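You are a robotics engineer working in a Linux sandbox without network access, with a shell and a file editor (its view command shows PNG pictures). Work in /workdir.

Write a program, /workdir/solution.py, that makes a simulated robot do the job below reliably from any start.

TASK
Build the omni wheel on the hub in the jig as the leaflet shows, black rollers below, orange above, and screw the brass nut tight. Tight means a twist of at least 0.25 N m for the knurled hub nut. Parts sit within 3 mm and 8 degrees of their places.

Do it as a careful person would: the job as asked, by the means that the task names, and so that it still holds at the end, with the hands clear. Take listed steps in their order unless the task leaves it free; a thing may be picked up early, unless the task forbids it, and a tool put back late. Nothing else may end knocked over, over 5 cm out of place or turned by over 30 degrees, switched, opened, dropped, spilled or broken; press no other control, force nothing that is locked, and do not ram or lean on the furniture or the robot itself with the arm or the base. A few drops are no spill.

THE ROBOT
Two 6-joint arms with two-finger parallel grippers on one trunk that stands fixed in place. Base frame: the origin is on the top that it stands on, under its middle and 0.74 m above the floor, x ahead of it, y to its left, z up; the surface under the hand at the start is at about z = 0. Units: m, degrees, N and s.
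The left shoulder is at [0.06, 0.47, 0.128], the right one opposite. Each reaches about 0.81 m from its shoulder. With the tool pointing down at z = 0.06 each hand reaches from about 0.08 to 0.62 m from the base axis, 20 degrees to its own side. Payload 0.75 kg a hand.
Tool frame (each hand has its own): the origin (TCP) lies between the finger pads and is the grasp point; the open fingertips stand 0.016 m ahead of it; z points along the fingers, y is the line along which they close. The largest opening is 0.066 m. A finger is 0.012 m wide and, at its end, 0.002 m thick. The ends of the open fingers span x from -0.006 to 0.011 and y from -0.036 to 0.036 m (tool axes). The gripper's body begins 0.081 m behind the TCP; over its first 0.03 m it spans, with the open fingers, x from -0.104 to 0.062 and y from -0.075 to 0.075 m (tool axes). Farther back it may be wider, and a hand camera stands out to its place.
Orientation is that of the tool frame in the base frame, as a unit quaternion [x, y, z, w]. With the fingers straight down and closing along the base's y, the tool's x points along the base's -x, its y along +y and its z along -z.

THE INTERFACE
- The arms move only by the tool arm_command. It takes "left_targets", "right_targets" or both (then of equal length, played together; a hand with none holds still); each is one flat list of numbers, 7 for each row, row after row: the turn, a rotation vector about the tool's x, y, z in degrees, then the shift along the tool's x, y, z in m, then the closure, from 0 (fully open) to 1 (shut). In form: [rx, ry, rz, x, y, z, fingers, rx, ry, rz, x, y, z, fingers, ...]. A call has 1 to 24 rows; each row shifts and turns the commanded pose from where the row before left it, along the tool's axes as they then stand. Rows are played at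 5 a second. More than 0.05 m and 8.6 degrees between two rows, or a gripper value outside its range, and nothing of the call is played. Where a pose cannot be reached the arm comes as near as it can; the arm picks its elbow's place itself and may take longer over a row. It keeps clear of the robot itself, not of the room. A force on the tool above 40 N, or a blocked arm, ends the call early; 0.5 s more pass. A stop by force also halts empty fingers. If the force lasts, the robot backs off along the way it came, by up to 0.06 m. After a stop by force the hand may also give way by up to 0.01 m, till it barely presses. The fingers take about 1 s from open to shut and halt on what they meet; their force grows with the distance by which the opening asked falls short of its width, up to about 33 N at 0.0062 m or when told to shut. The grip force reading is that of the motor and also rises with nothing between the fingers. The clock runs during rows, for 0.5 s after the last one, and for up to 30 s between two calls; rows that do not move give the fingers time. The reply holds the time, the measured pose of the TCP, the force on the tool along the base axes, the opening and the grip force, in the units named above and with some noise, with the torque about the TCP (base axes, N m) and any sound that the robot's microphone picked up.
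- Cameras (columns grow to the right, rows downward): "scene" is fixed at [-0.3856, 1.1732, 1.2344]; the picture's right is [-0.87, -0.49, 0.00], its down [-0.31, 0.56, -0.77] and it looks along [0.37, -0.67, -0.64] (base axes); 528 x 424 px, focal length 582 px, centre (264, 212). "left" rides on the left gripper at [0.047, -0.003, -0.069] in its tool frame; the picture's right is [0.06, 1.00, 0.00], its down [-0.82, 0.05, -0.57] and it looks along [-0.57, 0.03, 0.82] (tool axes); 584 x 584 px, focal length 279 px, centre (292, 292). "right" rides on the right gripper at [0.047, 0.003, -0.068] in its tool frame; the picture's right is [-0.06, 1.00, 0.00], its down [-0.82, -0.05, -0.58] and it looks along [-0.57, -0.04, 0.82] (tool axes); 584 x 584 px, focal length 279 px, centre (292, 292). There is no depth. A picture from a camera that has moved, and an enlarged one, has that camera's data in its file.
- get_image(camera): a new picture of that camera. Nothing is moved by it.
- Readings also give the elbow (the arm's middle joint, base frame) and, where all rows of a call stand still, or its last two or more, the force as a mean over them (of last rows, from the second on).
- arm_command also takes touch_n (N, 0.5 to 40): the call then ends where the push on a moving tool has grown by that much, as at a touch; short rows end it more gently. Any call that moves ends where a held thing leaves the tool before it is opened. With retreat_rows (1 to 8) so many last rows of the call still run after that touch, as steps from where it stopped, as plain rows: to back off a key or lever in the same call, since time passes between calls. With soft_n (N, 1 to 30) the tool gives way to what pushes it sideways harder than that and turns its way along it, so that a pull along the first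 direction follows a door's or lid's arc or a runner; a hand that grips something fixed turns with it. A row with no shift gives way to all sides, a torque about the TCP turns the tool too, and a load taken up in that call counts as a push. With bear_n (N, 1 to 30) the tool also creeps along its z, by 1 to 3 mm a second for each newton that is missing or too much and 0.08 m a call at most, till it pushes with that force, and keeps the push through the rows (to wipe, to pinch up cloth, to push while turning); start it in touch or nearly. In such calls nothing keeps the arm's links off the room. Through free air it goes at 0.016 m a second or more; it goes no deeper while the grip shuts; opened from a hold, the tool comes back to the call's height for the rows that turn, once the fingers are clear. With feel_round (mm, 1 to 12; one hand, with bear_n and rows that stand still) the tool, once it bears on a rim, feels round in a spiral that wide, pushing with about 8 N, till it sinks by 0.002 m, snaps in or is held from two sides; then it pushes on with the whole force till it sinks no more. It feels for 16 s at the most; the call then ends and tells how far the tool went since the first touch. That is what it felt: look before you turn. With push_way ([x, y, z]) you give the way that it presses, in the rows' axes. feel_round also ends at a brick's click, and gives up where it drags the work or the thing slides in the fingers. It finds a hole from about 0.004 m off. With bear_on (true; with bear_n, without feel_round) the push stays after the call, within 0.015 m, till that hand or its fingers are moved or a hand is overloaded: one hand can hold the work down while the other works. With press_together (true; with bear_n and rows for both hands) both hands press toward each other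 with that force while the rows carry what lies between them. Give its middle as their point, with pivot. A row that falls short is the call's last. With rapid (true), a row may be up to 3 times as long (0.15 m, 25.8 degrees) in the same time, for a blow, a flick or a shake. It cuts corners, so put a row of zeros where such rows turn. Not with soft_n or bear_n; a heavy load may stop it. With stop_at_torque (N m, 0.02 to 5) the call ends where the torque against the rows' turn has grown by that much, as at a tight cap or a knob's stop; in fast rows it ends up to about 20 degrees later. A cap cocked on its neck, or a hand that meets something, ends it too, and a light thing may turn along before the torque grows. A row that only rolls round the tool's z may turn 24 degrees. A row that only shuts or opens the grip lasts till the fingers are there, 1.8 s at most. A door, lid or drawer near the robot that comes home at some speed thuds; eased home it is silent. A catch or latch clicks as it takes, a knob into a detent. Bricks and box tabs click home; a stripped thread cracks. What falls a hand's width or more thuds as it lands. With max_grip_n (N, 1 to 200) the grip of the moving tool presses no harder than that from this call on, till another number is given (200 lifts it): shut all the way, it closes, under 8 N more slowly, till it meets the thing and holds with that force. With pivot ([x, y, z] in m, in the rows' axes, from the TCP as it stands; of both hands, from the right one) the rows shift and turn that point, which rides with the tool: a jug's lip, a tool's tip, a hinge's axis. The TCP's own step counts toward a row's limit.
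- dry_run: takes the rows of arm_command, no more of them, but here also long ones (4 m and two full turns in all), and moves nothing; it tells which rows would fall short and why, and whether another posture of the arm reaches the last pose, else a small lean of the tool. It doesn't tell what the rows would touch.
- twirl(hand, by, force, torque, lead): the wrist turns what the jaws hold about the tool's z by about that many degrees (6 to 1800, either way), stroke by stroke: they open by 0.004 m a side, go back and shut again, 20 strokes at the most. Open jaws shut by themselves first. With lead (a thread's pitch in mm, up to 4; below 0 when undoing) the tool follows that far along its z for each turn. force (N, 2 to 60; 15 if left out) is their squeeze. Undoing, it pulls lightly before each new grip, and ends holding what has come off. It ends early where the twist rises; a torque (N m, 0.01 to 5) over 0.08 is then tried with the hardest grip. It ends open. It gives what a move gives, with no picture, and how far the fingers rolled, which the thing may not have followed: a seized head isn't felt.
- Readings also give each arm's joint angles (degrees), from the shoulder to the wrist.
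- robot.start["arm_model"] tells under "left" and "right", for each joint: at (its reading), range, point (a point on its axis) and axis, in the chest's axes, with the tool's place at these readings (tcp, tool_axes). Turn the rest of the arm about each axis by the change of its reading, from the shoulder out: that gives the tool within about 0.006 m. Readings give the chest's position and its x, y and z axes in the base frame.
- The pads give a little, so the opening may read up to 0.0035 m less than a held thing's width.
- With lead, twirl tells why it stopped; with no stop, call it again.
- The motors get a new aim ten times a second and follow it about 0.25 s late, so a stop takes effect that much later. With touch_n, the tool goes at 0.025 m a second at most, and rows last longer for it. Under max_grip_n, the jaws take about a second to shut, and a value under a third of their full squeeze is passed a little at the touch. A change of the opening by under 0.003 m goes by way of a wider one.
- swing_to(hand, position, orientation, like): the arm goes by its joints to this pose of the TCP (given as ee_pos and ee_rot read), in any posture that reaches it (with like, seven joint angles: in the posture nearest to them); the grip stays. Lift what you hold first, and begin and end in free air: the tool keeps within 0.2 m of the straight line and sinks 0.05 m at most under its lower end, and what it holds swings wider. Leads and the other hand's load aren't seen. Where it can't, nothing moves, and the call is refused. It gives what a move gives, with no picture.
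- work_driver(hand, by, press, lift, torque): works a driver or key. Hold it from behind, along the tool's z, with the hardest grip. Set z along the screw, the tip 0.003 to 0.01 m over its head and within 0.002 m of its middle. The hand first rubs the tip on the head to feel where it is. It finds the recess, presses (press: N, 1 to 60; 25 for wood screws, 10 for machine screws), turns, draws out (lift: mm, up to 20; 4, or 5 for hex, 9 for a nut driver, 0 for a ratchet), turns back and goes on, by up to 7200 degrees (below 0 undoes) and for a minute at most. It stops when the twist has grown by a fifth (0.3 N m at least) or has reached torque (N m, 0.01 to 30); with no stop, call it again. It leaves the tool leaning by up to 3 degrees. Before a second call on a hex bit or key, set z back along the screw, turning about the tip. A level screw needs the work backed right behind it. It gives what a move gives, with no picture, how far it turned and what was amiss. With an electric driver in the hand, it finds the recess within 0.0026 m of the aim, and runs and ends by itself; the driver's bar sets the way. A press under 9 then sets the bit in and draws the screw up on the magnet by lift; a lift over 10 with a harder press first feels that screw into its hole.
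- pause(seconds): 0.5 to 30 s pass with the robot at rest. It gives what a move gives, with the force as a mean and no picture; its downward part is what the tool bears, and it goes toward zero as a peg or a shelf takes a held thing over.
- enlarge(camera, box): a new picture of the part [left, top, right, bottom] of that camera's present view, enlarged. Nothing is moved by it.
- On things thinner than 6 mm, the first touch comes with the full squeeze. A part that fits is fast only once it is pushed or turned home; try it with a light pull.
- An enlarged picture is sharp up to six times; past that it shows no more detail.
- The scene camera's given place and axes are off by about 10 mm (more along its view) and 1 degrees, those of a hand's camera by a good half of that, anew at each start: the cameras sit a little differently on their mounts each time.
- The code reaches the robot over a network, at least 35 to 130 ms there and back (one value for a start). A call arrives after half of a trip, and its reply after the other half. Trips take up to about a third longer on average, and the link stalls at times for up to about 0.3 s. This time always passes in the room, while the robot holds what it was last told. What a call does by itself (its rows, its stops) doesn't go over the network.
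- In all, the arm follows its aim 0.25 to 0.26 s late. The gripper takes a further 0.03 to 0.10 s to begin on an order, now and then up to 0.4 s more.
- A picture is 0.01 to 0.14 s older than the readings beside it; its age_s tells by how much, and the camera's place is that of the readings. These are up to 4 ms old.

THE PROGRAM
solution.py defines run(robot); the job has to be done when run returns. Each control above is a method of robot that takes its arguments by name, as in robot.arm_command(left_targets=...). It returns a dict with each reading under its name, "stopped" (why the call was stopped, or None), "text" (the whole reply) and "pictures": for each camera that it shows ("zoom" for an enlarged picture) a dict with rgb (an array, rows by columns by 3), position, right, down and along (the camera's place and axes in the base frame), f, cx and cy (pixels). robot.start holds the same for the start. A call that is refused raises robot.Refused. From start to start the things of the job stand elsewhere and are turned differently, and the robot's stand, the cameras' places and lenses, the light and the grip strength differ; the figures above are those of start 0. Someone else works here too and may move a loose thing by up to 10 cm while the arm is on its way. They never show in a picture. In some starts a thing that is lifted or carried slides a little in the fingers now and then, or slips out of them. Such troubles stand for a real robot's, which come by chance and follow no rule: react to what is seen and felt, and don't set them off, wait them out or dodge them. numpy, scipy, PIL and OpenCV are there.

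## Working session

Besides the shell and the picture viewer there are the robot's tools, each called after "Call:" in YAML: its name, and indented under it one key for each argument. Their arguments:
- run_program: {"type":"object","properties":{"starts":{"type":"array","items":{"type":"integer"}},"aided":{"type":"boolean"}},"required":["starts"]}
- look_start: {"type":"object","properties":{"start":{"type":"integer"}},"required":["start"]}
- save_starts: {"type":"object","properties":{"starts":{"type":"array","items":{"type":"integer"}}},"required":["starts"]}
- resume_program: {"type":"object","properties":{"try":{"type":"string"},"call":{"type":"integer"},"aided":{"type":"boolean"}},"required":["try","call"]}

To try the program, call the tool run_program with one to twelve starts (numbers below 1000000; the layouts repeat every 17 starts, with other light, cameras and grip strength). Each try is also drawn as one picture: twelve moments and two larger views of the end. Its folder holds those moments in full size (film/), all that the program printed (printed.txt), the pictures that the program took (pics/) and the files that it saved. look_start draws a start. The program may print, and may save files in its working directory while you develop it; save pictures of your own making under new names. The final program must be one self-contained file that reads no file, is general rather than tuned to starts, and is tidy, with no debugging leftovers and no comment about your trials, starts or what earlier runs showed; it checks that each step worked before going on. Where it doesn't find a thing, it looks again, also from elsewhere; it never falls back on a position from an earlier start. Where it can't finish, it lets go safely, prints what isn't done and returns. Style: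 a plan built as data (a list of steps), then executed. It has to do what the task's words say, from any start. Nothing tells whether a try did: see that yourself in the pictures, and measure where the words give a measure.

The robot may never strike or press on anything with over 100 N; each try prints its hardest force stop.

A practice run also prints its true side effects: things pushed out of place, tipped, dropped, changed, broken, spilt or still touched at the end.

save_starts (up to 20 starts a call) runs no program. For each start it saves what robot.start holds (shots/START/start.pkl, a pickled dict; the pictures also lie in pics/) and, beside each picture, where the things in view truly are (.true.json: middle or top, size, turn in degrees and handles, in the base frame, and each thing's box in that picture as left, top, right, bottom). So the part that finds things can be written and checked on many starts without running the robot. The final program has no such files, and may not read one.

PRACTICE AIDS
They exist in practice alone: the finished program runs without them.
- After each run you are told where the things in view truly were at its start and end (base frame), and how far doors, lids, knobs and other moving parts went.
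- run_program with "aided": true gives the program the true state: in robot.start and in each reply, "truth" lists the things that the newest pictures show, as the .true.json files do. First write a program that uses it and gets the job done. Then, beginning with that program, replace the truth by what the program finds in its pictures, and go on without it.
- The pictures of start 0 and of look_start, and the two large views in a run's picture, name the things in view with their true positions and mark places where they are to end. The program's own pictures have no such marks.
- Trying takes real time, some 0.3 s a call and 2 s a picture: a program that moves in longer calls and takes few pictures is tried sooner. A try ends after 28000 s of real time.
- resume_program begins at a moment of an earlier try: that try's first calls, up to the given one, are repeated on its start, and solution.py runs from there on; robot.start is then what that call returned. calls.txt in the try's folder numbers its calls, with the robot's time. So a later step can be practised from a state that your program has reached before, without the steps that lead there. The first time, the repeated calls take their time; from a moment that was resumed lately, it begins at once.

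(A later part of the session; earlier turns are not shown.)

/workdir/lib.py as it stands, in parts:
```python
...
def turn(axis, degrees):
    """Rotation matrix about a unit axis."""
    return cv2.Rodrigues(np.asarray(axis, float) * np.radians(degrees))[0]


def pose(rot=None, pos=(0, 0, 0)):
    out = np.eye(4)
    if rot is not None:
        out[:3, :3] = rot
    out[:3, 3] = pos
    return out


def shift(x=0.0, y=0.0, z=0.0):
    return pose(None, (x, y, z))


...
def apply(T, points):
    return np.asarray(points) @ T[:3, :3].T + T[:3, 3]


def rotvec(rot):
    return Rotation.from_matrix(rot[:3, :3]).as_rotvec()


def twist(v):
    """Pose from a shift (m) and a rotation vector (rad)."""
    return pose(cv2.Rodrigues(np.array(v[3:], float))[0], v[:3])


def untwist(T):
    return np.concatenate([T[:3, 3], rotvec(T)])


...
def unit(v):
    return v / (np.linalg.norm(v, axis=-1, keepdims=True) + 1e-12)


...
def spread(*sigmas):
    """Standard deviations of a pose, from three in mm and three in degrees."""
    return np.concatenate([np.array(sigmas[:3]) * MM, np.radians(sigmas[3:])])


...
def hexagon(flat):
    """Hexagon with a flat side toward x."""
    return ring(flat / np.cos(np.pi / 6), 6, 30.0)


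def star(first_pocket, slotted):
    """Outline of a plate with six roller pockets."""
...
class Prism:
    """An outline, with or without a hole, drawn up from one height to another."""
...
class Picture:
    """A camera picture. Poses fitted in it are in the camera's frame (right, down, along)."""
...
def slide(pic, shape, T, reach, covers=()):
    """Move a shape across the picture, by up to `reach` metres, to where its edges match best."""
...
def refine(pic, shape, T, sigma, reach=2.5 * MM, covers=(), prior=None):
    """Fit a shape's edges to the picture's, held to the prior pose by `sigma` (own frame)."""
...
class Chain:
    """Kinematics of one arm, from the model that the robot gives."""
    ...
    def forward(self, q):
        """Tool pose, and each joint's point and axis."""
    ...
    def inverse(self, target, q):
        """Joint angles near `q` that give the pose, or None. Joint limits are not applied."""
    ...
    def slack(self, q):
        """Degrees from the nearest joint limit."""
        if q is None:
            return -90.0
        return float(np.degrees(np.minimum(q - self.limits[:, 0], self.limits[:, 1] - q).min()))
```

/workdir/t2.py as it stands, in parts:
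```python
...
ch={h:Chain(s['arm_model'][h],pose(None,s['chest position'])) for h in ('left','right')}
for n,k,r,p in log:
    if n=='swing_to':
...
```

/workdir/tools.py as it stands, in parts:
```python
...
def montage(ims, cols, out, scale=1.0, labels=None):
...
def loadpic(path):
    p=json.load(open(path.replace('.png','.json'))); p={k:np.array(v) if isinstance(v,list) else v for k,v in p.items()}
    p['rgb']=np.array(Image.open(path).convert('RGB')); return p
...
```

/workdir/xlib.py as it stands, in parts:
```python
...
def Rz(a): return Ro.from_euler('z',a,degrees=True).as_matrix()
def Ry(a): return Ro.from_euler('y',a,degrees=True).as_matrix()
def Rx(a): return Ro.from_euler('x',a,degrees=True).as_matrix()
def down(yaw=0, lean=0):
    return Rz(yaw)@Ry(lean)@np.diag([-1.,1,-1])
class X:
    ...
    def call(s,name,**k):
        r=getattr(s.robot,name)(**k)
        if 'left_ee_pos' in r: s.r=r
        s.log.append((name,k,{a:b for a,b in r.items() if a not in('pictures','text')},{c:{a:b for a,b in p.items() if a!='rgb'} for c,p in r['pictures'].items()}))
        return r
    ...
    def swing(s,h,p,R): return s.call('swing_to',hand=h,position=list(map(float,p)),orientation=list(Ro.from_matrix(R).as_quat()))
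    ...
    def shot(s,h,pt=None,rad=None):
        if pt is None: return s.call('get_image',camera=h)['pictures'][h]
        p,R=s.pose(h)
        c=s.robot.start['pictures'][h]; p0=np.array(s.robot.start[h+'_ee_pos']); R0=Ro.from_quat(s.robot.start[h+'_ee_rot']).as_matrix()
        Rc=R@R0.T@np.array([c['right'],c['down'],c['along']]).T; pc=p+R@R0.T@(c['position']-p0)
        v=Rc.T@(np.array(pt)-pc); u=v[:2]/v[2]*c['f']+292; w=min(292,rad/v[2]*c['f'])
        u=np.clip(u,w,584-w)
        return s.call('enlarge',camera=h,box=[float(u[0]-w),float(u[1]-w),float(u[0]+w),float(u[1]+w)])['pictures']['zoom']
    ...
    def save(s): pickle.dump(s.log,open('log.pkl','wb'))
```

```bash
cd /workdir; sed -i 's/^for n,k,r,p in log:/for n,k,r,p in []:/' t2.py; python3 t2.py
cat > t3.py <<'EOF'
from tools import *; from lib import *
# hub place per layout from the hand pictures (dark jig plate) is found later; here: parts' reach
for i in range(17):
    seen={}
    for c in ['scene','left','right']:
        for t in json.load(open(f'shots/{i}/pics/000_{c}.true.json'))['things']:
            seen[(t['name'],tuple(t['centre']))]=t
    print(i,' '.join('%s%.2f/%.2f'%(t['name'][0],np.hypot(t['centre'][0]-.06,t['centre'][1]-.47),np.hypot(t['centre'][0]-.06,t['centre'][1]+.47)) for t in seen.values()))
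EOF
python3 t3.py
```

```text
0.015 ['0:0.100-0.595', '5:0.100-0.610', '10:0.100-0.630', '15:0.100-0.645', '20:0.115-0.660', '30:0.165-0.695']
0.06 ['0:0.100-0.585', '5:0.100-0.600', '10:0.100-0.620', '15:0.100-0.635', '20:0.100-0.655', '30:0.105-0.690']
0.11 ['0:0.100-0.570', '5:0.100-0.590', '10:0.100-0.605', '15:0.100-0.625', '20:0.100-0.645', '30:0.105-0.680']
0.16 ['0:0.100-0.550', '5:0.100-0.570', '10:0.100-0.590', '15:0.100-0.605', '20:0.100-0.625', '30:0.105-0.665']
0.22 ['0:0.100-0.525', '5:0.100-0.540', '10:0.100-0.560', '15:0.100-0.580', '20:0.100-0.600', '30:0.105-0.635']
0 s0.46/0.53 m0.62/0.33 c0.81/0.51 w0.42/0.77 w0.31/0.76 w0.48/0.97 w0.45/0.81 w0.41/0.95 w0.49/0.71 w0.92/0.17 w0.65/0.58 w0.68/0.46 w0.78/0.22 w0.91/0.40 w0.82/0.13 k0.37/0.70
1 s0.32/0.69 m0.61/0.35 c0.66/0.48 w0.43/0.79 w0.20/0.92 w0.37/1.01 w0.51/0.64 w0.14/0.81 w0.16/1.00 w0.45/0.50 w0.67/0.27 w0.45/0.53 w0.96/0.18 w0.92/0.36 w0.83/0.43 k0.38/0.93
2 s0.36/0.63 m0.62/0.35 c0.79/0.40 w0.40/0.90 w0.50/0.48 w0.56/0.74 w0.60/0.65 w0.21/0.80 w0.50/0.67 w1.05/0.44 w0.83/0.25 w0.77/0.21 w0.92/0.56 w0.68/0.57 w1.04/0.18 k0.47/0.74
3 s0.23/0.75 m0.45/0.50 c0.80/0.62 w0.33/0.83 w0.43/0.88 w0.37/1.11 w0.47/0.83 w0.44/0.72 w0.42/1.00 w0.74/0.20 w0.91/0.28 w0.57/0.49 w0.92/0.40 w0.75/0.21 w0.61/0.58 k0.41/1.07
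4 s0.37/0.68 m0.61/0.34 c0.73/0.42 w0.45/0.53 w0.47/0.84 w0.28/0.80 w0.20/0.98 w0.34/0.95 w0.50/0.94 w0.88/0.55 w0.92/0.15 w1.03/0.46 w0.80/0.16 w0.85/0.18 w1.01/0.23 k0.50/0.71
5 s0.32/0.68 m0.54/0.43 c0.73/0.51 w0.24/1.04 w0.46/1.04 w0.31/0.83 w0.13/0.81 w0.42/0.78 w0.46/0.70 w0.87/0.36 w0.91/0.52 w0.87/0.20 w0.74/0.26 w0.61/0.57 w0.92/0.24 k0.60/0.67
6 s0.43/0.72 m0.63/0.34 c0.88/0.50 w0.20/0.96 w0.48/0.49 w0.45/0.88 w0.22/0.72 w0.22/0.83 w0.44/0.98 w0.70/0.39 w0.79/0.16 w0.72/0.45 w0.98/0.27 w0.62/0.50 w0.78/0.35 k0.59/0.65
7 s0.30/0.65 m0.68/0.31 c0.83/0.51 w0.20/0.96 w0.34/0.93 w0.18/0.78 w0.38/0.83 w0.32/0.74 w0.42/0.55 w1.02/0.29 w0.81/0.13 w0.99/0.41 w0.96/0.20 w0.47/0.48 w0.85/0.21 k0.47/0.66
8 s0.39/0.58 m0.65/0.29 c0.82/0.51 w0.21/0.97 w0.36/1.00 w0.50/0.72 w0.19/0.85 w0.56/0.65 w0.27/0.75 w1.02/0.38 w0.65/0.42 w0.66/0.49 w0.99/0.21 w0.73/0.33 w0.96/0.41 k0.44/0.65
9 s0.43/0.72 m0.67/0.31 c0.78/0.51 w0.24/0.72 w0.13/0.97 w0.39/0.96 w0.47/0.52 w0.34/0.61 w0.20/0.97 w1.05/0.33 w0.88/0.36 w0.87/0.29 w0.98/0.26 w0.93/0.41 w0.96/0.16 k0.33/1.01
10 s0.25/0.74 m0.43/0.53 c0.72/0.57 w0.36/0.97 w0.32/0.85 w0.24/1.10 w0.45/0.86 w0.42/0.93 w0.45/0.70 w0.67/0.27 w0.92/0.30 w0.83/0.51 w0.65/0.34 w0.87/0.42 w0.78/0.17 k0.44/0.77
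11 s0.39/0.77 m0.61/0.43 c0.83/0.58 w0.46/1.11 w0.29/0.80 w0.39/1.12 w0.45/0.54 w0.15/0.79 w0.37/0.93 w0.69/0.25 w0.91/0.31 w0.62/0.56 w0.48/0.46 w0.86/0.15 w0.68/0.60 k0.54/0.65
12 s0.35/0.62 m0.55/0.40 c0.75/0.40 w0.52/0.77 w0.44/0.71 w0.61/0.62 w0.37/0.98 w0.17/0.97 w0.38/0.80 w0.69/0.27 w0.97/0.15 w1.05/0.42 w1.01/0.29 w0.88/0.49 w0.97/0.36 k0.46/0.64
13 s0.27/0.70 m0.59/0.43 c0.68/0.52 w0.36/0.78 w0.25/0.95 w0.32/0.79 w0.15/1.02 w0.47/0.83 w0.40/0.86 w0.86/0.46 w0.86/0.26 w0.45/0.53 w0.81/0.17 w0.88/0.55 w0.94/0.37 k0.58/0.64
14 s0.32/0.65 m0.56/0.41 c0.62/0.60 w0.42/1.07 w0.42/0.99 w0.31/1.04 w0.49/0.73 w0.45/0.81 w0.35/0.85 w0.73/0.25 w0.83/0.27 w0.82/0.14 w0.88/0.42 w0.89/0.31 w0.69/0.45 k0.45/0.89
15 s0.46/0.69 m0.52/0.44 c0.80/0.46 w0.23/0.77 w0.40/0.97 w0.45/0.89 w0.33/1.00 w0.38/0.83 w0.17/0.93 w0.72/0.22 w0.90/0.55 w0.67/0.31 w0.91/0.31 w0.95/0.22 w0.96/0.42 k0.60/0.56
16 s0.43/0.64 m0.66/0.32 c0.75/0.46 w0.45/0.94 w0.48/0.77 w0.13/0.81 w0.26/0.98 w0.35/0.78 w0.91/0.58 w0.94/0.50 w0.78/0.17 w0.89/0.22 w0.95/0.15 w1.01/0.37 k0.46/0.83 h0.55/0.53
```

```bash
cd /workdir; cat > exp.py <<'EOF'
def run(robot):
    x=X(robot); rng=np.random.default_rng(1)
    ch=Chain(robot.start['arm_model']['left'],pose(None,robot.start['chest position']))
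    x.swing('right',[0.25,-0.45,0.25],down(0))
    B=np.array([0.216,0.035,0.012])
    n=0
    while n<26:
        yaw=rng.uniform(-200,80); R=Rz(-60)@Ry(-rng.uniform(0,25))@Rz(yaw+60)@Rx(rng.uniform(-5,5))@np.diag([-1.,1,-1])
        d=R@unit(np.array([-np.sin(np.radians(rng.uniform(5,25))),rng.uniform(-.2,.2),0.95]))
        p=B-rng.uniform(0.15,0.3)*d-R@np.array([0.047,0,-0.069])
        if p[2]<0.09 or (p[0]>0.27 and p[2]<0.16) or p[0]<0.14 or p[0]>0.36: continue
        q=ch.inverse(pose(R,p),np.radians([60,10,80,0,90,60+yaw]))
        if ch.slack(q)<5 or q[2]<0.5: continue
        try: x.swing('left',p,R)
        except robot.Refused: continue
        x.shot('left',B,0.11); n+=1
    R=down(-65); p=np.array([0.205,0.06,0.10]); x.swing('left',p,R)
    x.shot('left',B,0.11)
    for ax in range(3):
        for sg in (1,-1):
            for k in range(6):
                d=[0.,0.,0.]; d[ax]=sg*0.002
                x.call('arm_command',left_targets=[0,0,0]+d+[0]); x.shot('left',B,0.11)
    x.swing('left',[0.2,0.3,0.12],down(-90,0))
    for g in (0,0.3,0.6,0.8,1.0):
        x.call('arm_command',left_targets=[0,0,0,0,0,0,g]*2); x.shot('left'); x.call('enlarge',camera='left',box=[160,180,424,444])
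    x.save()
EOF
cat lib.py xlib.py exp.py > solution.py
```

```text
(no output)
```

Call:
run_program:
  starts: [0,17]

```text
start 0: the program ran to its end; ended at 114 s after 143 calls; force stops 0; side effects: none; picture: runs/006_start0/film.png
truly, at the start (base frame, m): slotted plate middle [0.216, 0.035, 0.006], turned 178.0 degrees; middle plate middle [0.145, -0.148, 0.015], turned -167.0 degrees; cover plate middle [0.503, -0.209, 0.006], turned 76.0 degrees; wheel roller middle [0.395, 0.22, 0.013], turned -65.0 degrees; wheel roller middle [0.278, 0.254, 0.013], turned -179.0 degrees; wheel roller middle [0.536, 0.38, 0.013], turned 121.0 degrees; wheel roller middle [0.451, 0.239, 0.013], turned -84.0 degrees; wheel roller middle [0.463, 0.391, 0.013], turned -61.0 degrees; wheel roller middle [0.424, 0.139, 0.013], turned -125.0 degrees; wheel roller middle [0.224, -0.432, 0.013], turned 86.0 degrees; wheel roller middle [0.458, -0.048, 0.013], turned -33.0 degrees; wheel roller middle [0.373, -0.13, 0.013], turned -138.0 degrees; wheel roller middle [0.198, -0.298, 0.016], turned 170.0 degrees; wheel roller middle [0.442, -0.356, 0.013], turned 62.0 degrees; wheel roller middle [0.102, -0.344, 0.013], turned -47.0 degrees; knurled hub nut middle [0.294, 0.186, 0.007], turned -85.0 degrees
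truly, at the end (base frame, m): slotted plate middle [0.216, 0.035, 0.006], turned 178.0 degrees; middle plate middle [0.145, -0.148, 0.015], turned -167.0 degrees; cover plate middle [0.503, -0.209, 0.006], turned 76.0 degrees; wheel roller middle [0.395, 0.22, 0.013], turned -65.0 degrees; wheel roller middle [0.278, 0.254, 0.013], turned -179.0 degrees; wheel roller middle [0.536, 0.38, 0.013], turned 121.0 degrees; wheel roller middle [0.451, 0.239, 0.013], turned -84.0 degrees; wheel roller middle [0.463, 0.391, 0.013], turned -61.0 degrees; wheel roller middle [0.424, 0.139, 0.013], turned -125.0 degrees; wheel roller middle [0.224, -0.432, 0.013], turned 86.0 degrees; wheel roller middle [0.458, -0.048, 0.013], turned -33.0 degrees; wheel roller middle [0.373, -0.13, 0.013], turned -138.0 degrees; wheel roller middle [0.198, -0.298, 0.016], turned 170.0 degrees; wheel roller middle [0.442, -0.356, 0.013], turned 62.0 degrees; wheel roller middle [0.102, -0.344, 0.013], turned -47.0 degrees; knurled hub nut middle [0.294, 0.186, 0.007], turned -85.0 degrees

start 17: the program ran to its end; ended at 99 s after 143 calls; force stops 0; side effects: none; picture: runs/006_start17/film.png
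truly, at the start (base frame, m): slotted plate middle [0.216, 0.034, 0.006], turned 178.0 degrees; middle plate middle [0.145, -0.148, 0.015], turned -167.0 degrees; cover plate middle [0.503, -0.209, 0.006], turned 76.0 degrees; wheel roller middle [0.395, 0.22, 0.013], turned -65.0 degrees; wheel roller middle [0.278, 0.254, 0.013], turned -179.0 degrees; wheel roller middle [0.536, 0.379, 0.013], turned 121.0 degrees; wheel roller middle [0.451, 0.239, 0.013], turned -84.0 degrees; wheel roller middle [0.463, 0.39, 0.013], turned -61.0 degrees; wheel roller middle [0.424, 0.138, 0.013], turned -125.0 degrees; wheel roller middle [0.224, -0.432, 0.013], turned 85.0 degrees; wheel roller middle [0.458, -0.048, 0.013], turned -33.0 degrees; wheel roller middle [0.373, -0.13, 0.013], turned -138.0 degrees; wheel roller middle [0.198, -0.298, 0.016], turned 170.0 degrees; wheel roller middle [0.442, -0.356, 0.013], turned 62.0 degrees; wheel roller middle [0.102, -0.344, 0.013], turned -47.0 degrees; knurled hub nut middle [0.294, 0.186, 0.007], turned -85.0 degrees
truly, at the end (base frame, m): slotted plate middle [0.216, 0.034, 0.006], turned 178.0 degrees; middle plate middle [0.145, -0.148, 0.015], turned -167.0 degrees; cover plate middle [0.503, -0.209, 0.006], turned 76.0 degrees; wheel roller middle [0.395, 0.22, 0.013], turned -65.0 degrees; wheel roller middle [0.278, 0.254, 0.013], turned -179.0 degrees; wheel roller middle [0.536, 0.379, 0.013], turned 121.0 degrees; wheel roller middle [0.451, 0.239, 0.013], turned -84.0 degrees; wheel roller middle [0.463, 0.39, 0.013], turned -61.0 degrees; wheel roller middle [0.424, 0.138, 0.013], turned -125.0 degrees; wheel roller middle [0.224, -0.432, 0.013], turned 85.0 degrees; wheel roller middle [0.458, -0.048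, 0.013], turned -33.0 degrees; wheel roller middle [0.373, -0.13, 0.013], turned -138.0 degrees; wheel roller middle [0.198, -0.298, 0.016], turned 170.0 degrees; wheel roller middle [0.442, -0.356, 0.013], turned 62.0 degrees; wheel roller middle [0.102, -0.344, 0.013], turned -47.0 degrees; knurled hub nut middle [0.294, 0.186, 0.007], turned -85.0 degrees
```

```bash
cd /workdir; cat >> tools.py <<'EOF'
def runpics(d):
    "pictures of an exploration run with the readings at that time"
    import glob
    log=pickle.load(open(d+'/log.pkl','rb')); fs=sorted(f for f in glob.glob(d+'/pics/*.png') if not f.split('/')[-1].startswith('000'))
    out=[];last=None;k=0
    for n,a,r,p in log:
        if 'left_ee_pos' in r: last=r
        for c in p: out.append((fs[k],last,n,a)); k+=1
    return out
def acquire(pic,sh,T0,reach=0.03,scales=(0.92,0.96,1,1.04,1.08),sig=(20,20,20,5,5,5)):
    from lib import slide,refine,spread
    best=None
    for s in scales:
        T=T0.copy(); T[:3,3]*=s
        f=slide(pic,sh,T,reach); f=refine(pic,sh,f.T,spread(*sig),0.004)
        if best is None or f.score>best.score: best=f
    return refine(pic,sh,best.T,spread(*sig),0.002)
EOF
cat > t4.py <<'EOF'
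from tools import *; from lib import *
BL=Prism(star(0,True),0,12*MM,hexagon(HOLE_FLAT))
for st in (0,17):
    d=f'runs/006_start{st}'; L=runpics(d)[:63]; out=[]
    W=pose(turn(EZ,178),[0.216,0.0345,0])
    for f,r,n,a in L:
        pic=Picture(loadpic(f)); ft=acquire(pic,BL,inv(pic.stated)@W)
        out.append((pic.stated,W@inv(ft.T),ft.score,r,ft.info,f))
    pickle.dump(out,open(f'tmp/kin{st}.pkl','wb'))
    print(np.array([o[2] for o in out[:27]]))
    if st==0:
      S0,C0=out[26][:2]; 
      for S,C,sc,r,_,_ in out[27:]:
        print((inv(S0)@S@shift(0,0,0.1))[:3,3]*1000-[0,0,100],(inv(C0)@C@shift(0,0,0.1))[:3,3]*1000-[0,0,100],np.degrees(rotvec(inv(S0)@S)),np.degrees(rotvec(inv(C0)@C)))
EOF
python3 t4.py
```

```text
[0.8  0.84 0.82 0.84 0.85 0.86 0.85 0.86 0.83 0.74 0.81 0.77 0.84 0.82 0.85 0.84 0.84 0.83 0.85 0.85 0.85 0.84 0.85 0.82 0.79 0.83 0.78]
[ 0.44 -3.21  0.61] [ 0.24 -2.96  0.54] [ 0.42 -0.01  0.15] [0.44 0.02 0.14]
[ 1.36 -9.74  2.87] [ 0.98 -9.21  2.87] [ 1.01 -0.02  0.22] [0.98 0.   0.25]
[  1.93 -11.65   3.51] [  1.37 -11.3    3.75] [ 1.12 -0.02  0.23] [1.1  0.03 0.26]
[  2.14 -13.99   3.42] [  1.61 -13.53   3.4 ] [1.28 0.02 0.24] [1.28 0.06 0.27]
[  2.4  -15.51   1.79] [  1.96 -15.4    2.03] [1.31 0.02 0.23] [1.34 0.03 0.26]
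[  3.05 -17.98   1.25] [  2.21 -17.78   1.61] [1.37 0.02 0.25] [1.36 0.06 0.27]
[  3.   -18.01   1.09] [  2.18 -17.74   1.46] [1.35 0.01 0.25] [1.33 0.05 0.25]
[  2.55 -15.75   0.97] [  2.01 -15.46   0.86] [ 1.06 -0.02  0.2 ] [ 1.08 -0.01  0.23]
[  2.12 -11.54  -0.55] [  1.64 -11.29  -0.52] [ 0.71 -0.08  0.16] [ 0.7  -0.01  0.2 ]
[ 1.8  -8.62 -0.98] [ 1.47 -8.38 -1.17] [ 0.39 -0.12  0.13] [ 0.39 -0.1   0.15]
[ 1.49 -7.29  0.2 ] [ 1.22 -7.09  0.11] [ 0.4  -0.14  0.13] [ 0.4  -0.1   0.15]
[ 1.57 -5.95  1.2 ] [ 1.01 -5.74  1.25] [ 0.36 -0.11  0.11] [ 0.37 -0.11  0.14]
[ 2.14 -4.86  0.77] [ 1.91 -4.66  0.99] [ 0.39 -0.16  0.14] [ 0.39 -0.09  0.17]
[ 4.36 -4.36  1.21] [ 4.24 -4.31  1.18] [ 0.36 -0.13  0.09] [ 0.37 -0.12  0.08]
[ 6.32 -3.9   1.4 ] [ 6.13 -4.04  1.37] [ 0.34 -0.1   0.04] [ 0.34 -0.07  0.06]
[ 9.04 -3.58  1.75] [ 8.82 -3.75  1.57] [ 0.34 -0.1   0.05] [ 0.35 -0.09  0.05]
[10.49 -3.6   1.76] [10.48 -3.61  1.74] [ 0.35 -0.12  0.03] [ 0.35 -0.11  0.02]
[12.97 -3.15  2.1 ] [12.94 -3.38  1.94] [ 0.36 -0.14  0.06] [ 0.39 -0.13  0.06]
[12.97 -3.22  2.18] [12.92 -3.42  1.95] [ 0.37 -0.14  0.06] [ 0.4  -0.12  0.06]
[11.09 -3.43  2.14] [11.01 -3.57  1.88] [ 0.36 -0.17  0.07] [ 0.39 -0.19  0.08]
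[ 9.23 -3.42  1.75] [ 9.16 -3.61  1.8 ] [ 0.35 -0.14  0.07] [ 0.39 -0.15  0.07]
[ 7.43 -3.99  1.83] [ 7.3  -3.76  1.73] [ 0.34 -0.13  0.04] [ 0.36 -0.1   0.06]
[ 5.41 -3.94  1.86] [ 5.22 -3.88  1.62] [ 0.35 -0.16  0.08] [ 0.36 -0.13  0.1 ]
[ 3.73 -3.92  1.63] [ 3.41 -3.98  1.56] [ 0.36 -0.17  0.1 ] [ 0.34 -0.15  0.12]
[ 3.61 -3.7   1.81] [ 3.34 -3.67  1.73] [ 0.28 -0.19  0.09] [ 0.28 -0.15  0.11]
[ 3.18 -3.64  3.45] [ 3.19 -3.43  3.35] [ 0.09 -0.21  0.08] [ 0.12 -0.19  0.1 ]
[ 3.23 -3.56  4.58] [ 3.06 -3.59  4.54] [-0.12 -0.25  0.06] [-0.09 -0.2   0.07]
[ 3.09 -4.16  5.64] [ 2.96 -3.9   5.57] [-0.11 -0.22  0.06] [-0.11 -0.22  0.07]
[ 3.04 -5.96  7.26] [ 2.82 -6.03  7.14] [-0.06 -0.2   0.05] [-0.05 -0.2   0.09]
[ 3.   -7.29  9.23] [ 2.71 -7.1   9.16] [-0.08 -0.21  0.05] [-0.06 -0.19  0.09]
[ 2.92 -7.44  9.29] [ 2.67 -7.32  9.31] [-0.05 -0.21  0.05] [-0.04 -0.18  0.09]
[ 3.11 -8.93  8.43] [ 2.82 -8.66  8.47] [ 0.4  -0.18  0.08] [ 0.41 -0.14  0.12]
[ 3.03 -9.37  7.87] [ 2.88 -9.25  8.06] [ 0.59 -0.15  0.12] [ 0.59 -0.13  0.13]
[ 2.47 -9.21  6.97] [ 2.06 -9.05  6.99] [ 0.77 -0.12  0.13] [ 0.78 -0.1   0.15]
[ 2.36 -9.36  6.45] [ 2.08 -9.19  6.42] [ 0.94 -0.11  0.14] [ 0.94 -0.07  0.16]
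[ 2.32 -7.97  5.36] [ 1.97 -7.83  5.4 ] [ 0.94 -0.1   0.16] [ 0.94 -0.06  0.17]
[0.76 0.8  0.79 0.81 0.82 0.82 0.8  0.83 0.8  0.69 0.8  0.75 0.8  0.77 0.8  0.82 0.77 0.79 0.82 0.81 0.8  0.81 0.82 0.78 0.73 0.81 0.74]
```

```bash
cd /workdir; cat > t5.py <<'EOF'
from tools import *; from lib import *
from scipy.optimize import least_squares
s=pickle.load(open('shots/0/start.pkl','rb'))
c=Chain(s['arm_model']['left'],pose(None,s['chest position']))
def rd(r,h='left'): return pose(Rotation.from_quat(r[h+'_ee_rot']).as_matrix(),r[h+'_ee_pos'])
def grav(q):
    T,P,A=c.forward(q)
    masses=[(1,0.8,P[1]+0.7*(P[2]-P[1])),(2,0.75,P[2]+0.55*(P[4]-P[2])),(5,0.9,apply(T,[0,0,-0.115]))]
    tau=np.zeros(6)
    for last,m,x in masses:
        for j in range(last+1): tau[j]+=A[j]@np.cross(x-P[j],[0,0,-9.81*m])
    return tau
for st in (0,17):
    D=pickle.load(open(f'tmp/kin{st}.pkl','rb'))[:27]
    mount=inv(rd(D[0][3]))@D[0][0]
    Q=[c.inverse(rd(d[3]),np.radians(np.array(d[3]['left_joint angles'])[c.used])) for d in D]
    G=[grav(q) for q in Q]
    if st==0: print(np.array(G).min(0),np.array(G).max(0),np.degrees(np.array(Q)).min(0),np.degrees(np.array(Q)).max(0))
    def res(x,mode):
        out=[]
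        for d,q,g in zip(D,Q,G):
            dq=x[:6]+x[6:12]*g*(mode>0)+x[18:24]*np.tanh(g/0.1)*(mode>1)+x[24:30]*(q-np.mean(Q,0))*(mode>2)
            T=c.forward(q+dq)[0]@inv(c.forward(q)[0])@d[0]@twist(x[12:18])
            # where the plate appears
            W=pose(turn(EZ,178),[0.216,0.0345,0]); E=inv(W)@T@inv(d[1])@W; E[:3,3]+= (E[:3,3]-(inv(W)@T)[:3,3])*x[30]
            out.append(untwist(E)*[1000,1000,1000,57.3*2,57.3*2,57.3*2])
        return np.concatenate(out+[x[:30]*10])
    print('raw',res(np.zeros(31),0)[:-30].reshape(-1,6).std(0),res(np.zeros(31),0)[:-30].reshape(-1,6).mean(0))
    for mode in (0,1,2,3):
        r=least_squares(res,np.zeros(31),args=(mode,)); x=r.x
        print(st,mode,'rms',r.fun[:-30].reshape(-1,6).std(0),'\n  off',np.degrees(x[:6]),'sag',np.degrees(x[6:12]),'\n  cam',x[12:15]*1000,np.degrees(x[15:18]),'play',np.degrees(x[18:24]),'gain',x[24:30]*100,'scale',x[30]*100)
EOF
python3 t5.py
```

```text
[ 0.    4.4   3.61 -0.01 -0.03 -0.  ] [0.   7.44 4.05 0.08 0.29 0.  ] [  66.12   -5.51   72.42   -8.76   38.48 -113.51] [ 81.45  21.29 123.82   0.37  85.71 154.76]
raw [6.3  4.54 1.51 0.37 0.51 0.15] [-0.9   3.16 -7.53  1.07  0.07  2.57]
0 0 rms [0.28 0.18 0.2  0.06 0.08 0.08] 
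  off [-0.13  0.3  -0.73 -0.01  0.84 -0.68] sag [ 0. -0.  0. -0. -0. -0.] 
  cam [ 4.56 -1.04 -8.63] [ 0.17 -0.27  0.78] play [0. 0. 0. 0. 0. 0.] gain [0. 0. 0. 0. 0. 0.] scale -0.24345076060802426
0 1 rms [0.27 0.18 0.17 0.08 0.07 0.08] 
  off [-0.13  0.33 -0.52 -0.    0.89 -0.75] sag [-0.   -0.01 -0.06 -0.17  0.17  0.01] 
  cam [ 4.49 -1.23 -8.42] [ 0.17 -0.23  0.72] play [0. 0. 0. 0. 0. 0.] gain [0. 0. 0. 0. 0. 0.] scale -0.1904823937535729
0 2 rms [0.27 0.18 0.17 0.08 0.07 0.08] 
  off [-0.13  0.17 -0.26 -0.    0.87 -0.77] sag [-0.   -0.01 -0.06  0.66  0.08  0.01] 
  cam [ 4.47 -1.19 -8.46] [ 0.17 -0.21  0.7 ] play [-0.    0.17 -0.26 -0.11  0.02  0.06] gain [0. 0. 0. 0. 0. 0.] scale -0.20189316253032058
0 3 rms [0.22 0.18 0.16 0.07 0.08 0.08] 
  off [-0.15 -0.01 -0.33  0.13  0.94 -0.78] sag [ 0.    0.04 -0.04  0.08  0.2   0.01] 
  cam [ 4.54 -1.28 -8.52] [ 0.16 -0.24  0.74] play [ 0.   -0.01 -0.33 -0.42  0.    0.09] gain [-0.17 -0.13  0.4  -4.38  0.3  -0.  ] scale -0.01860296058050147
raw [3.71 5.14 1.09 0.78 1.01 0.24] [ 0.29  4.13 -8.24  1.08 -0.18  2.9 ]
17 0 rms [0.22 0.16 0.17 0.1  0.11 0.08] 
  off [-0.1   0.13 -0.54 -0.03  0.92 -0.84] sag [-0.  0. -0. -0. -0. -0.] 
  cam [ 6.09  5.27 -3.37] [-0.58 -0.6   0.54] play [0. 0. 0. 0. 0. 0.] gain [0. 0. 0. 0. 0. 0.] scale -0.4018209973230588
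17 1 rms [0.21 0.16 0.16 0.11 0.12 0.08] 
  off [-0.1   0.07 -0.46 -0.01  0.94 -0.86] sag [-0.    0.01 -0.02 -0.42  0.11  0.  ] 
  cam [ 6.08  5.16 -3.21] [-0.58 -0.59  0.53] play [0. 0. 0. 0. 0. 0.] gain [0. 0. 0. 0. 0. 0.] scale -0.39781106372619135
17 2 rms [0.2  0.16 0.16 0.1  0.12 0.08] 
  off [-0.1   0.04 -0.21 -0.01  0.91 -0.88] sag [-0.    0.01 -0.03  0.29 -0.09  0.  ] 
  cam [ 6.06  5.21 -3.27] [-0.58 -0.57  0.51] play [ 0.    0.04 -0.21 -0.09  0.05  0.02] gain [0. 0. 0. 0. 0. 0.] scale -0.40440459433414516
17 3 rms [0.18 0.16 0.17 0.11 0.13 0.08] 
  off [-0.11  0.06 -0.25  0.07  0.9  -0.89] sag [-0.    0.   -0.01 -0.1  -0.14  0.  ] 
  cam [ 6.06  5.1  -2.93] [-0.58 -0.57  0.52] play [-0.    0.06 -0.25 -0.32  0.04  0.05] gain [-0.22 -0.12 -0.16 -2.88 -0.17  0.  ] scale -0.6165055647601834
```

```bash
cd /workdir; cat > t6.py <<'EOF'
from tools import *; from lib import *
s=pickle.load(open('shots/0/start.pkl','rb'))
c=Chain(s['arm_model']['left'],pose(None,s['chest position']))
def rd(r,h='left'): return pose(Rotation.from_quat(r[h+'_ee_rot']).as_matrix(),r[h+'_ee_pos'])
log=pickle.load(open('runs/006_start0/log.pkl','rb'))
sw=[i for i,l in enumerate(log) if l[0]=='swing_to']
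E=[]
for i in sw[1:]:
    n,k,r,p=log[i]; C=pose(Rotation.from_quat(k['orientation']).as_matrix(),k['position']); q=np.radians(np.array(r['left_joint angles'])[c.used])
    E.append(np.degrees(c.inverse(C,q)-c.inverse(rd(r),q)))
print(np.percentile(E,[0,25,50,75,100],axis=0))
for n,k,r,p in log[sw[-2]:sw[-1]]:
    if n=='swing_to': C=pose(Rotation.from_quat(k['orientation']).as_matrix(),k['position'])
    elif n=='arm_command': C=C@shift(*k['left_targets'][3:6])
    else: continue
    q=np.radians(np.array(r['left_joint angles'])[c.used]); qc=c.inverse(C,q); qr=c.inverse(rd(r),q)
    if n=='swing_to': q0=qc
    print('cmd',np.degrees(qc-q0)[[0,1,2,4]],'read',np.degrees(qr-q0)[[0,1,2,4]],'err',np.degrees(qc-qr),r['left_contact_force'])
EOF
python3 t6.py
```

```text
[[-0.32 -1.74 -1.43 -0.25 -0.57 -0.6 ]
 [-0.09 -1.52 -0.88 -0.1  -0.17 -0.36]
 [-0.   -0.62 -0.16  0.03 -0.05 -0.11]
 [ 0.15 -0.28 -0.03  0.1   0.11  0.13]
 [ 0.22  0.03  0.27  0.33  0.76  0.46]]
cmd [0. 0. 0. 0.] read [ 0.22  0.36 -0.05  0.08] err [-0.22 -0.36  0.05  0.13 -0.08 -0.42] [-1.2, -0.2, 4.0]
cmd [ 0.03 -0.36  0.55 -0.19] read [0.18 0.44 0.23 0.29] err [-0.15 -0.8   0.32  0.12 -0.48 -0.2 ] [0.2, -4.6, 2.9]
cmd [ 0.05 -0.72  1.1  -0.38] read [ 0.22  0.36  1.22 -0.13] err [-0.17 -1.08 -0.12  0.18 -0.25 -0.23] [2.7, -10.8, 0.8]
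cmd [ 0.08 -1.08  1.64 -0.56] read [ 0.09  0.4   1.78 -0.55] err [-0.02 -1.47 -0.14  0.04 -0.01  0.06] [4.6, -13.1, -0.2]
cmd [ 0.1  -1.43  2.18 -0.74] read [ 0.13  0.16  2.37 -0.83] err [-0.02 -1.6  -0.19  0.13  0.09 -0.07] [5.2, -15.1, -2.3]
cmd [ 0.13 -1.79  2.71 -0.92] read [ 0.14 -0.17  2.87 -0.83] err [-0.01 -1.62 -0.15  0.15 -0.09 -0.06] [4.3, -15.4, -0.8]
cmd [ 0.16 -2.14  3.24 -1.1 ] read [ 0.15 -0.5   3.48 -1.13] err [ 0.   -1.65 -0.24  0.15  0.03 -0.05] [4.9, -15.5, -1.1]
cmd [ 0.13 -1.79  2.71 -0.92] read [ 0.12 -0.57  3.57 -1.21] err [ 0.01 -1.22 -0.86  0.06  0.29 -0.01] [1.6, -3.6, -3.6]
cmd [ 0.1  -1.43  2.18 -0.74] read [ 0.08 -0.54  3.26 -1.09] err [ 0.02 -0.89 -1.08  0.04  0.35  0.  ] [-2.1, 5.7, -5.0]
cmd [ 0.08 -1.08  1.64 -0.56] read [ 0.14 -0.61  2.63 -0.89] err [-0.07 -0.46 -0.99  0.14  0.32 -0.12] [-3.4, 8.6, -4.0]
cmd [ 0.05 -0.72  1.1  -0.38] read [ 0.12 -0.51  2.04 -0.63] err [-0.07 -0.21 -0.95  0.03  0.26 -0.09] [-4.9, 12.0, -1.9]
cmd [ 0.03 -0.36  0.55 -0.19] read [ 0.1  -0.14  1.55 -0.52] err [-0.08 -0.22 -1.    0.03  0.33 -0.09] [-4.4, 11.5, -2.3]
cmd [ 0. -0.  0. -0.] read [ 0.1   0.17  1.09 -0.37] err [-0.1  -0.17 -1.09  0.03  0.37 -0.11] [-4.9, 12.0, -2.3]
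cmd [-0.26 -0.03  0.05 -0.02] read [-0.02  0.2   0.89 -0.2 ] err [-0.24 -0.23 -0.84  0.03  0.18 -0.25] [-3.9, 11.4, -0.8]
cmd [-0.52 -0.07  0.1  -0.03] read [-0.33  0.28  0.72 -0.11] err [-0.19 -0.35 -0.62  0.03  0.08 -0.21] [-4.1, 7.8, -1.1]
cmd [-0.79 -0.1   0.15 -0.05] read [-0.61  0.25  0.79 -0.15] err [-0.18 -0.35 -0.64  0.04  0.1  -0.2 ] [-3.4, 8.4, -1.3]
cmd [-1.05 -0.13  0.19 -0.07] read [-0.9   0.27  0.77 -0.14] err [-0.15 -0.39 -0.58  0.04  0.07 -0.17] [-1.3, 2.7, 0.2]
cmd [-1.31 -0.15  0.23 -0.08] read [-1.21  0.22  0.83 -0.23] err [-0.1  -0.38 -0.6  -0.05  0.15 -0.15] [-1.6, 2.8, -0.2]
cmd [-1.58 -0.18  0.27 -0.09] read [-1.49  0.28  0.75 -0.13] err [-0.09 -0.46 -0.47  0.05  0.04 -0.11] [-1.9, 2.4, 1.7]
cmd [-1.31 -0.15  0.23 -0.08] read [-1.49  0.28  0.75 -0.13] err [ 0.18 -0.43 -0.51  0.05  0.05  0.15] [0.0, 0.6, 1.3]
cmd [-1.05 -0.13  0.19 -0.07] read [-1.23  0.29  0.75 -0.15] err [ 0.18 -0.41 -0.56  0.05  0.08  0.16] [-2.7, 8.4, -0.1]
cmd [-0.79 -0.1   0.15 -0.05] read [-1.    0.31  0.68 -0.1 ] err [ 0.21 -0.41 -0.53  0.05  0.05  0.19] [-2.6, 7.3, 1.2]
cmd [-0.52 -0.07  0.1  -0.03] read [-0.79  0.32  0.73 -0.15] err [ 0.27 -0.38 -0.63  0.04  0.12  0.25] [-1.6, 6.8, 0.6]
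cmd [-0.26 -0.03  0.05 -0.02] read [-0.49  0.33  0.67 -0.11] err [ 0.23 -0.36 -0.62  0.04  0.09  0.21] [-2.4, 8.6, -1.1]
cmd [-0. -0.  0. -0.] read [-0.24  0.37  0.65 -0.12] err [ 0.24 -0.37 -0.65  0.03  0.12  0.23] [-3.2, 8.6, -1.5]
cmd [-0.    0.12  0.22 -0.34] read [-0.25  0.33  0.71 -0.31] err [ 0.25 -0.21 -0.5   0.01 -0.03  0.24] [-1.2, 3.9, 2.4]
cmd [ 0.    0.25  0.43 -0.68] read [-0.24  0.43  0.77 -0.72] err [ 0.24 -0.19 -0.34  0.06  0.05  0.21] [-0.2, 3.3, 3.6]
cmd [ 0.    0.37  0.64 -1.01] read [-0.28  0.47  0.92 -1.14] err [ 0.28 -0.09 -0.28 -0.05  0.12  0.3 ] [0.7, -0.8, 5.0]
cmd [ 0.    0.5   0.85 -1.35] read [-0.3   0.57  0.95 -1.26] err [ 0.3  -0.07 -0.09 -0.05 -0.09  0.31] [0.3, -0.5, 4.2]
cmd [ 0.    0.63  1.06 -1.69] read [-0.24  0.66  1.32 -1.56] err [ 0.24 -0.03 -0.26 -0.03 -0.12  0.25] [0.1, -2.5, 4.6]
cmd [ 0.    0.76  1.26 -2.02] read [-0.24  0.79  1.56 -2.1 ] err [ 0.24 -0.03 -0.3  -0.05  0.08  0.25] [2.3, -0.8, 5.4]
cmd [-0.    0.63  1.06 -1.69] read [-0.22  0.9   1.48 -1.96] err [ 0.22 -0.27 -0.42 -0.03  0.28  0.23] [-0.1, 1.8, 2.5]
cmd [-0.    0.5   0.85 -1.35] read [-0.14  0.86  1.57 -1.62] err [ 0.14 -0.36 -0.72  0.11  0.27  0.1 ] [-1.6, 3.6, 0.0]
cmd [ 0.    0.37  0.64 -1.01] read [-0.2   0.81  1.62 -1.44] err [ 0.2  -0.44 -0.98 -0.04  0.43  0.21] [-1.2, 7.1, -2.5]
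cmd [ 0.    0.25  0.43 -0.68] read [-0.11  0.8   1.48 -1.13] err [ 0.11 -0.55 -1.05 -0.02  0.45  0.12] [-2.3, 7.8, -3.4]
cmd [-0.    0.12  0.22 -0.34] read [-0.11  0.86  1.3  -0.77] err [ 0.11 -0.74 -1.09 -0.07  0.43  0.13] [-2.5, 6.4, -4.4]
cmd [-0. -0.  0. -0.] read [-0.09  0.85  0.97 -0.43] err [ 0.09 -0.85 -0.97 -0.08  0.43  0.11] [-1.8, 5.8, -4.6]
```

```bash
cd /workdir; python3 -c "
from tools import *
L=runpics('runs/006_start0')[63:]
print([(l[0][-12:],l[1]['left_opening']) for l in L])
g=lambda f:(255*(np.array(Image.open(f).convert('RGB'))/255.)**0.55).astype(np.uint8)
montage([g(L[k][0]) for k in (0,4,6,1,5,7)],3,'tmp/m1.png')"
```

```text
[('147_left.png', 0.0658), ('148_zoom.png', 0.0658), ('150_left.png', 0.046), ('151_zoom.png', 0.046), ('154_left.png', 0.0259), ('155_zoom.png', 0.0259), ('157_left.png', 0.0129), ('158_zoom.png', 0.0129), ('160_left.png', 0.0002), ('161_zoom.png', 0.0002)]
```

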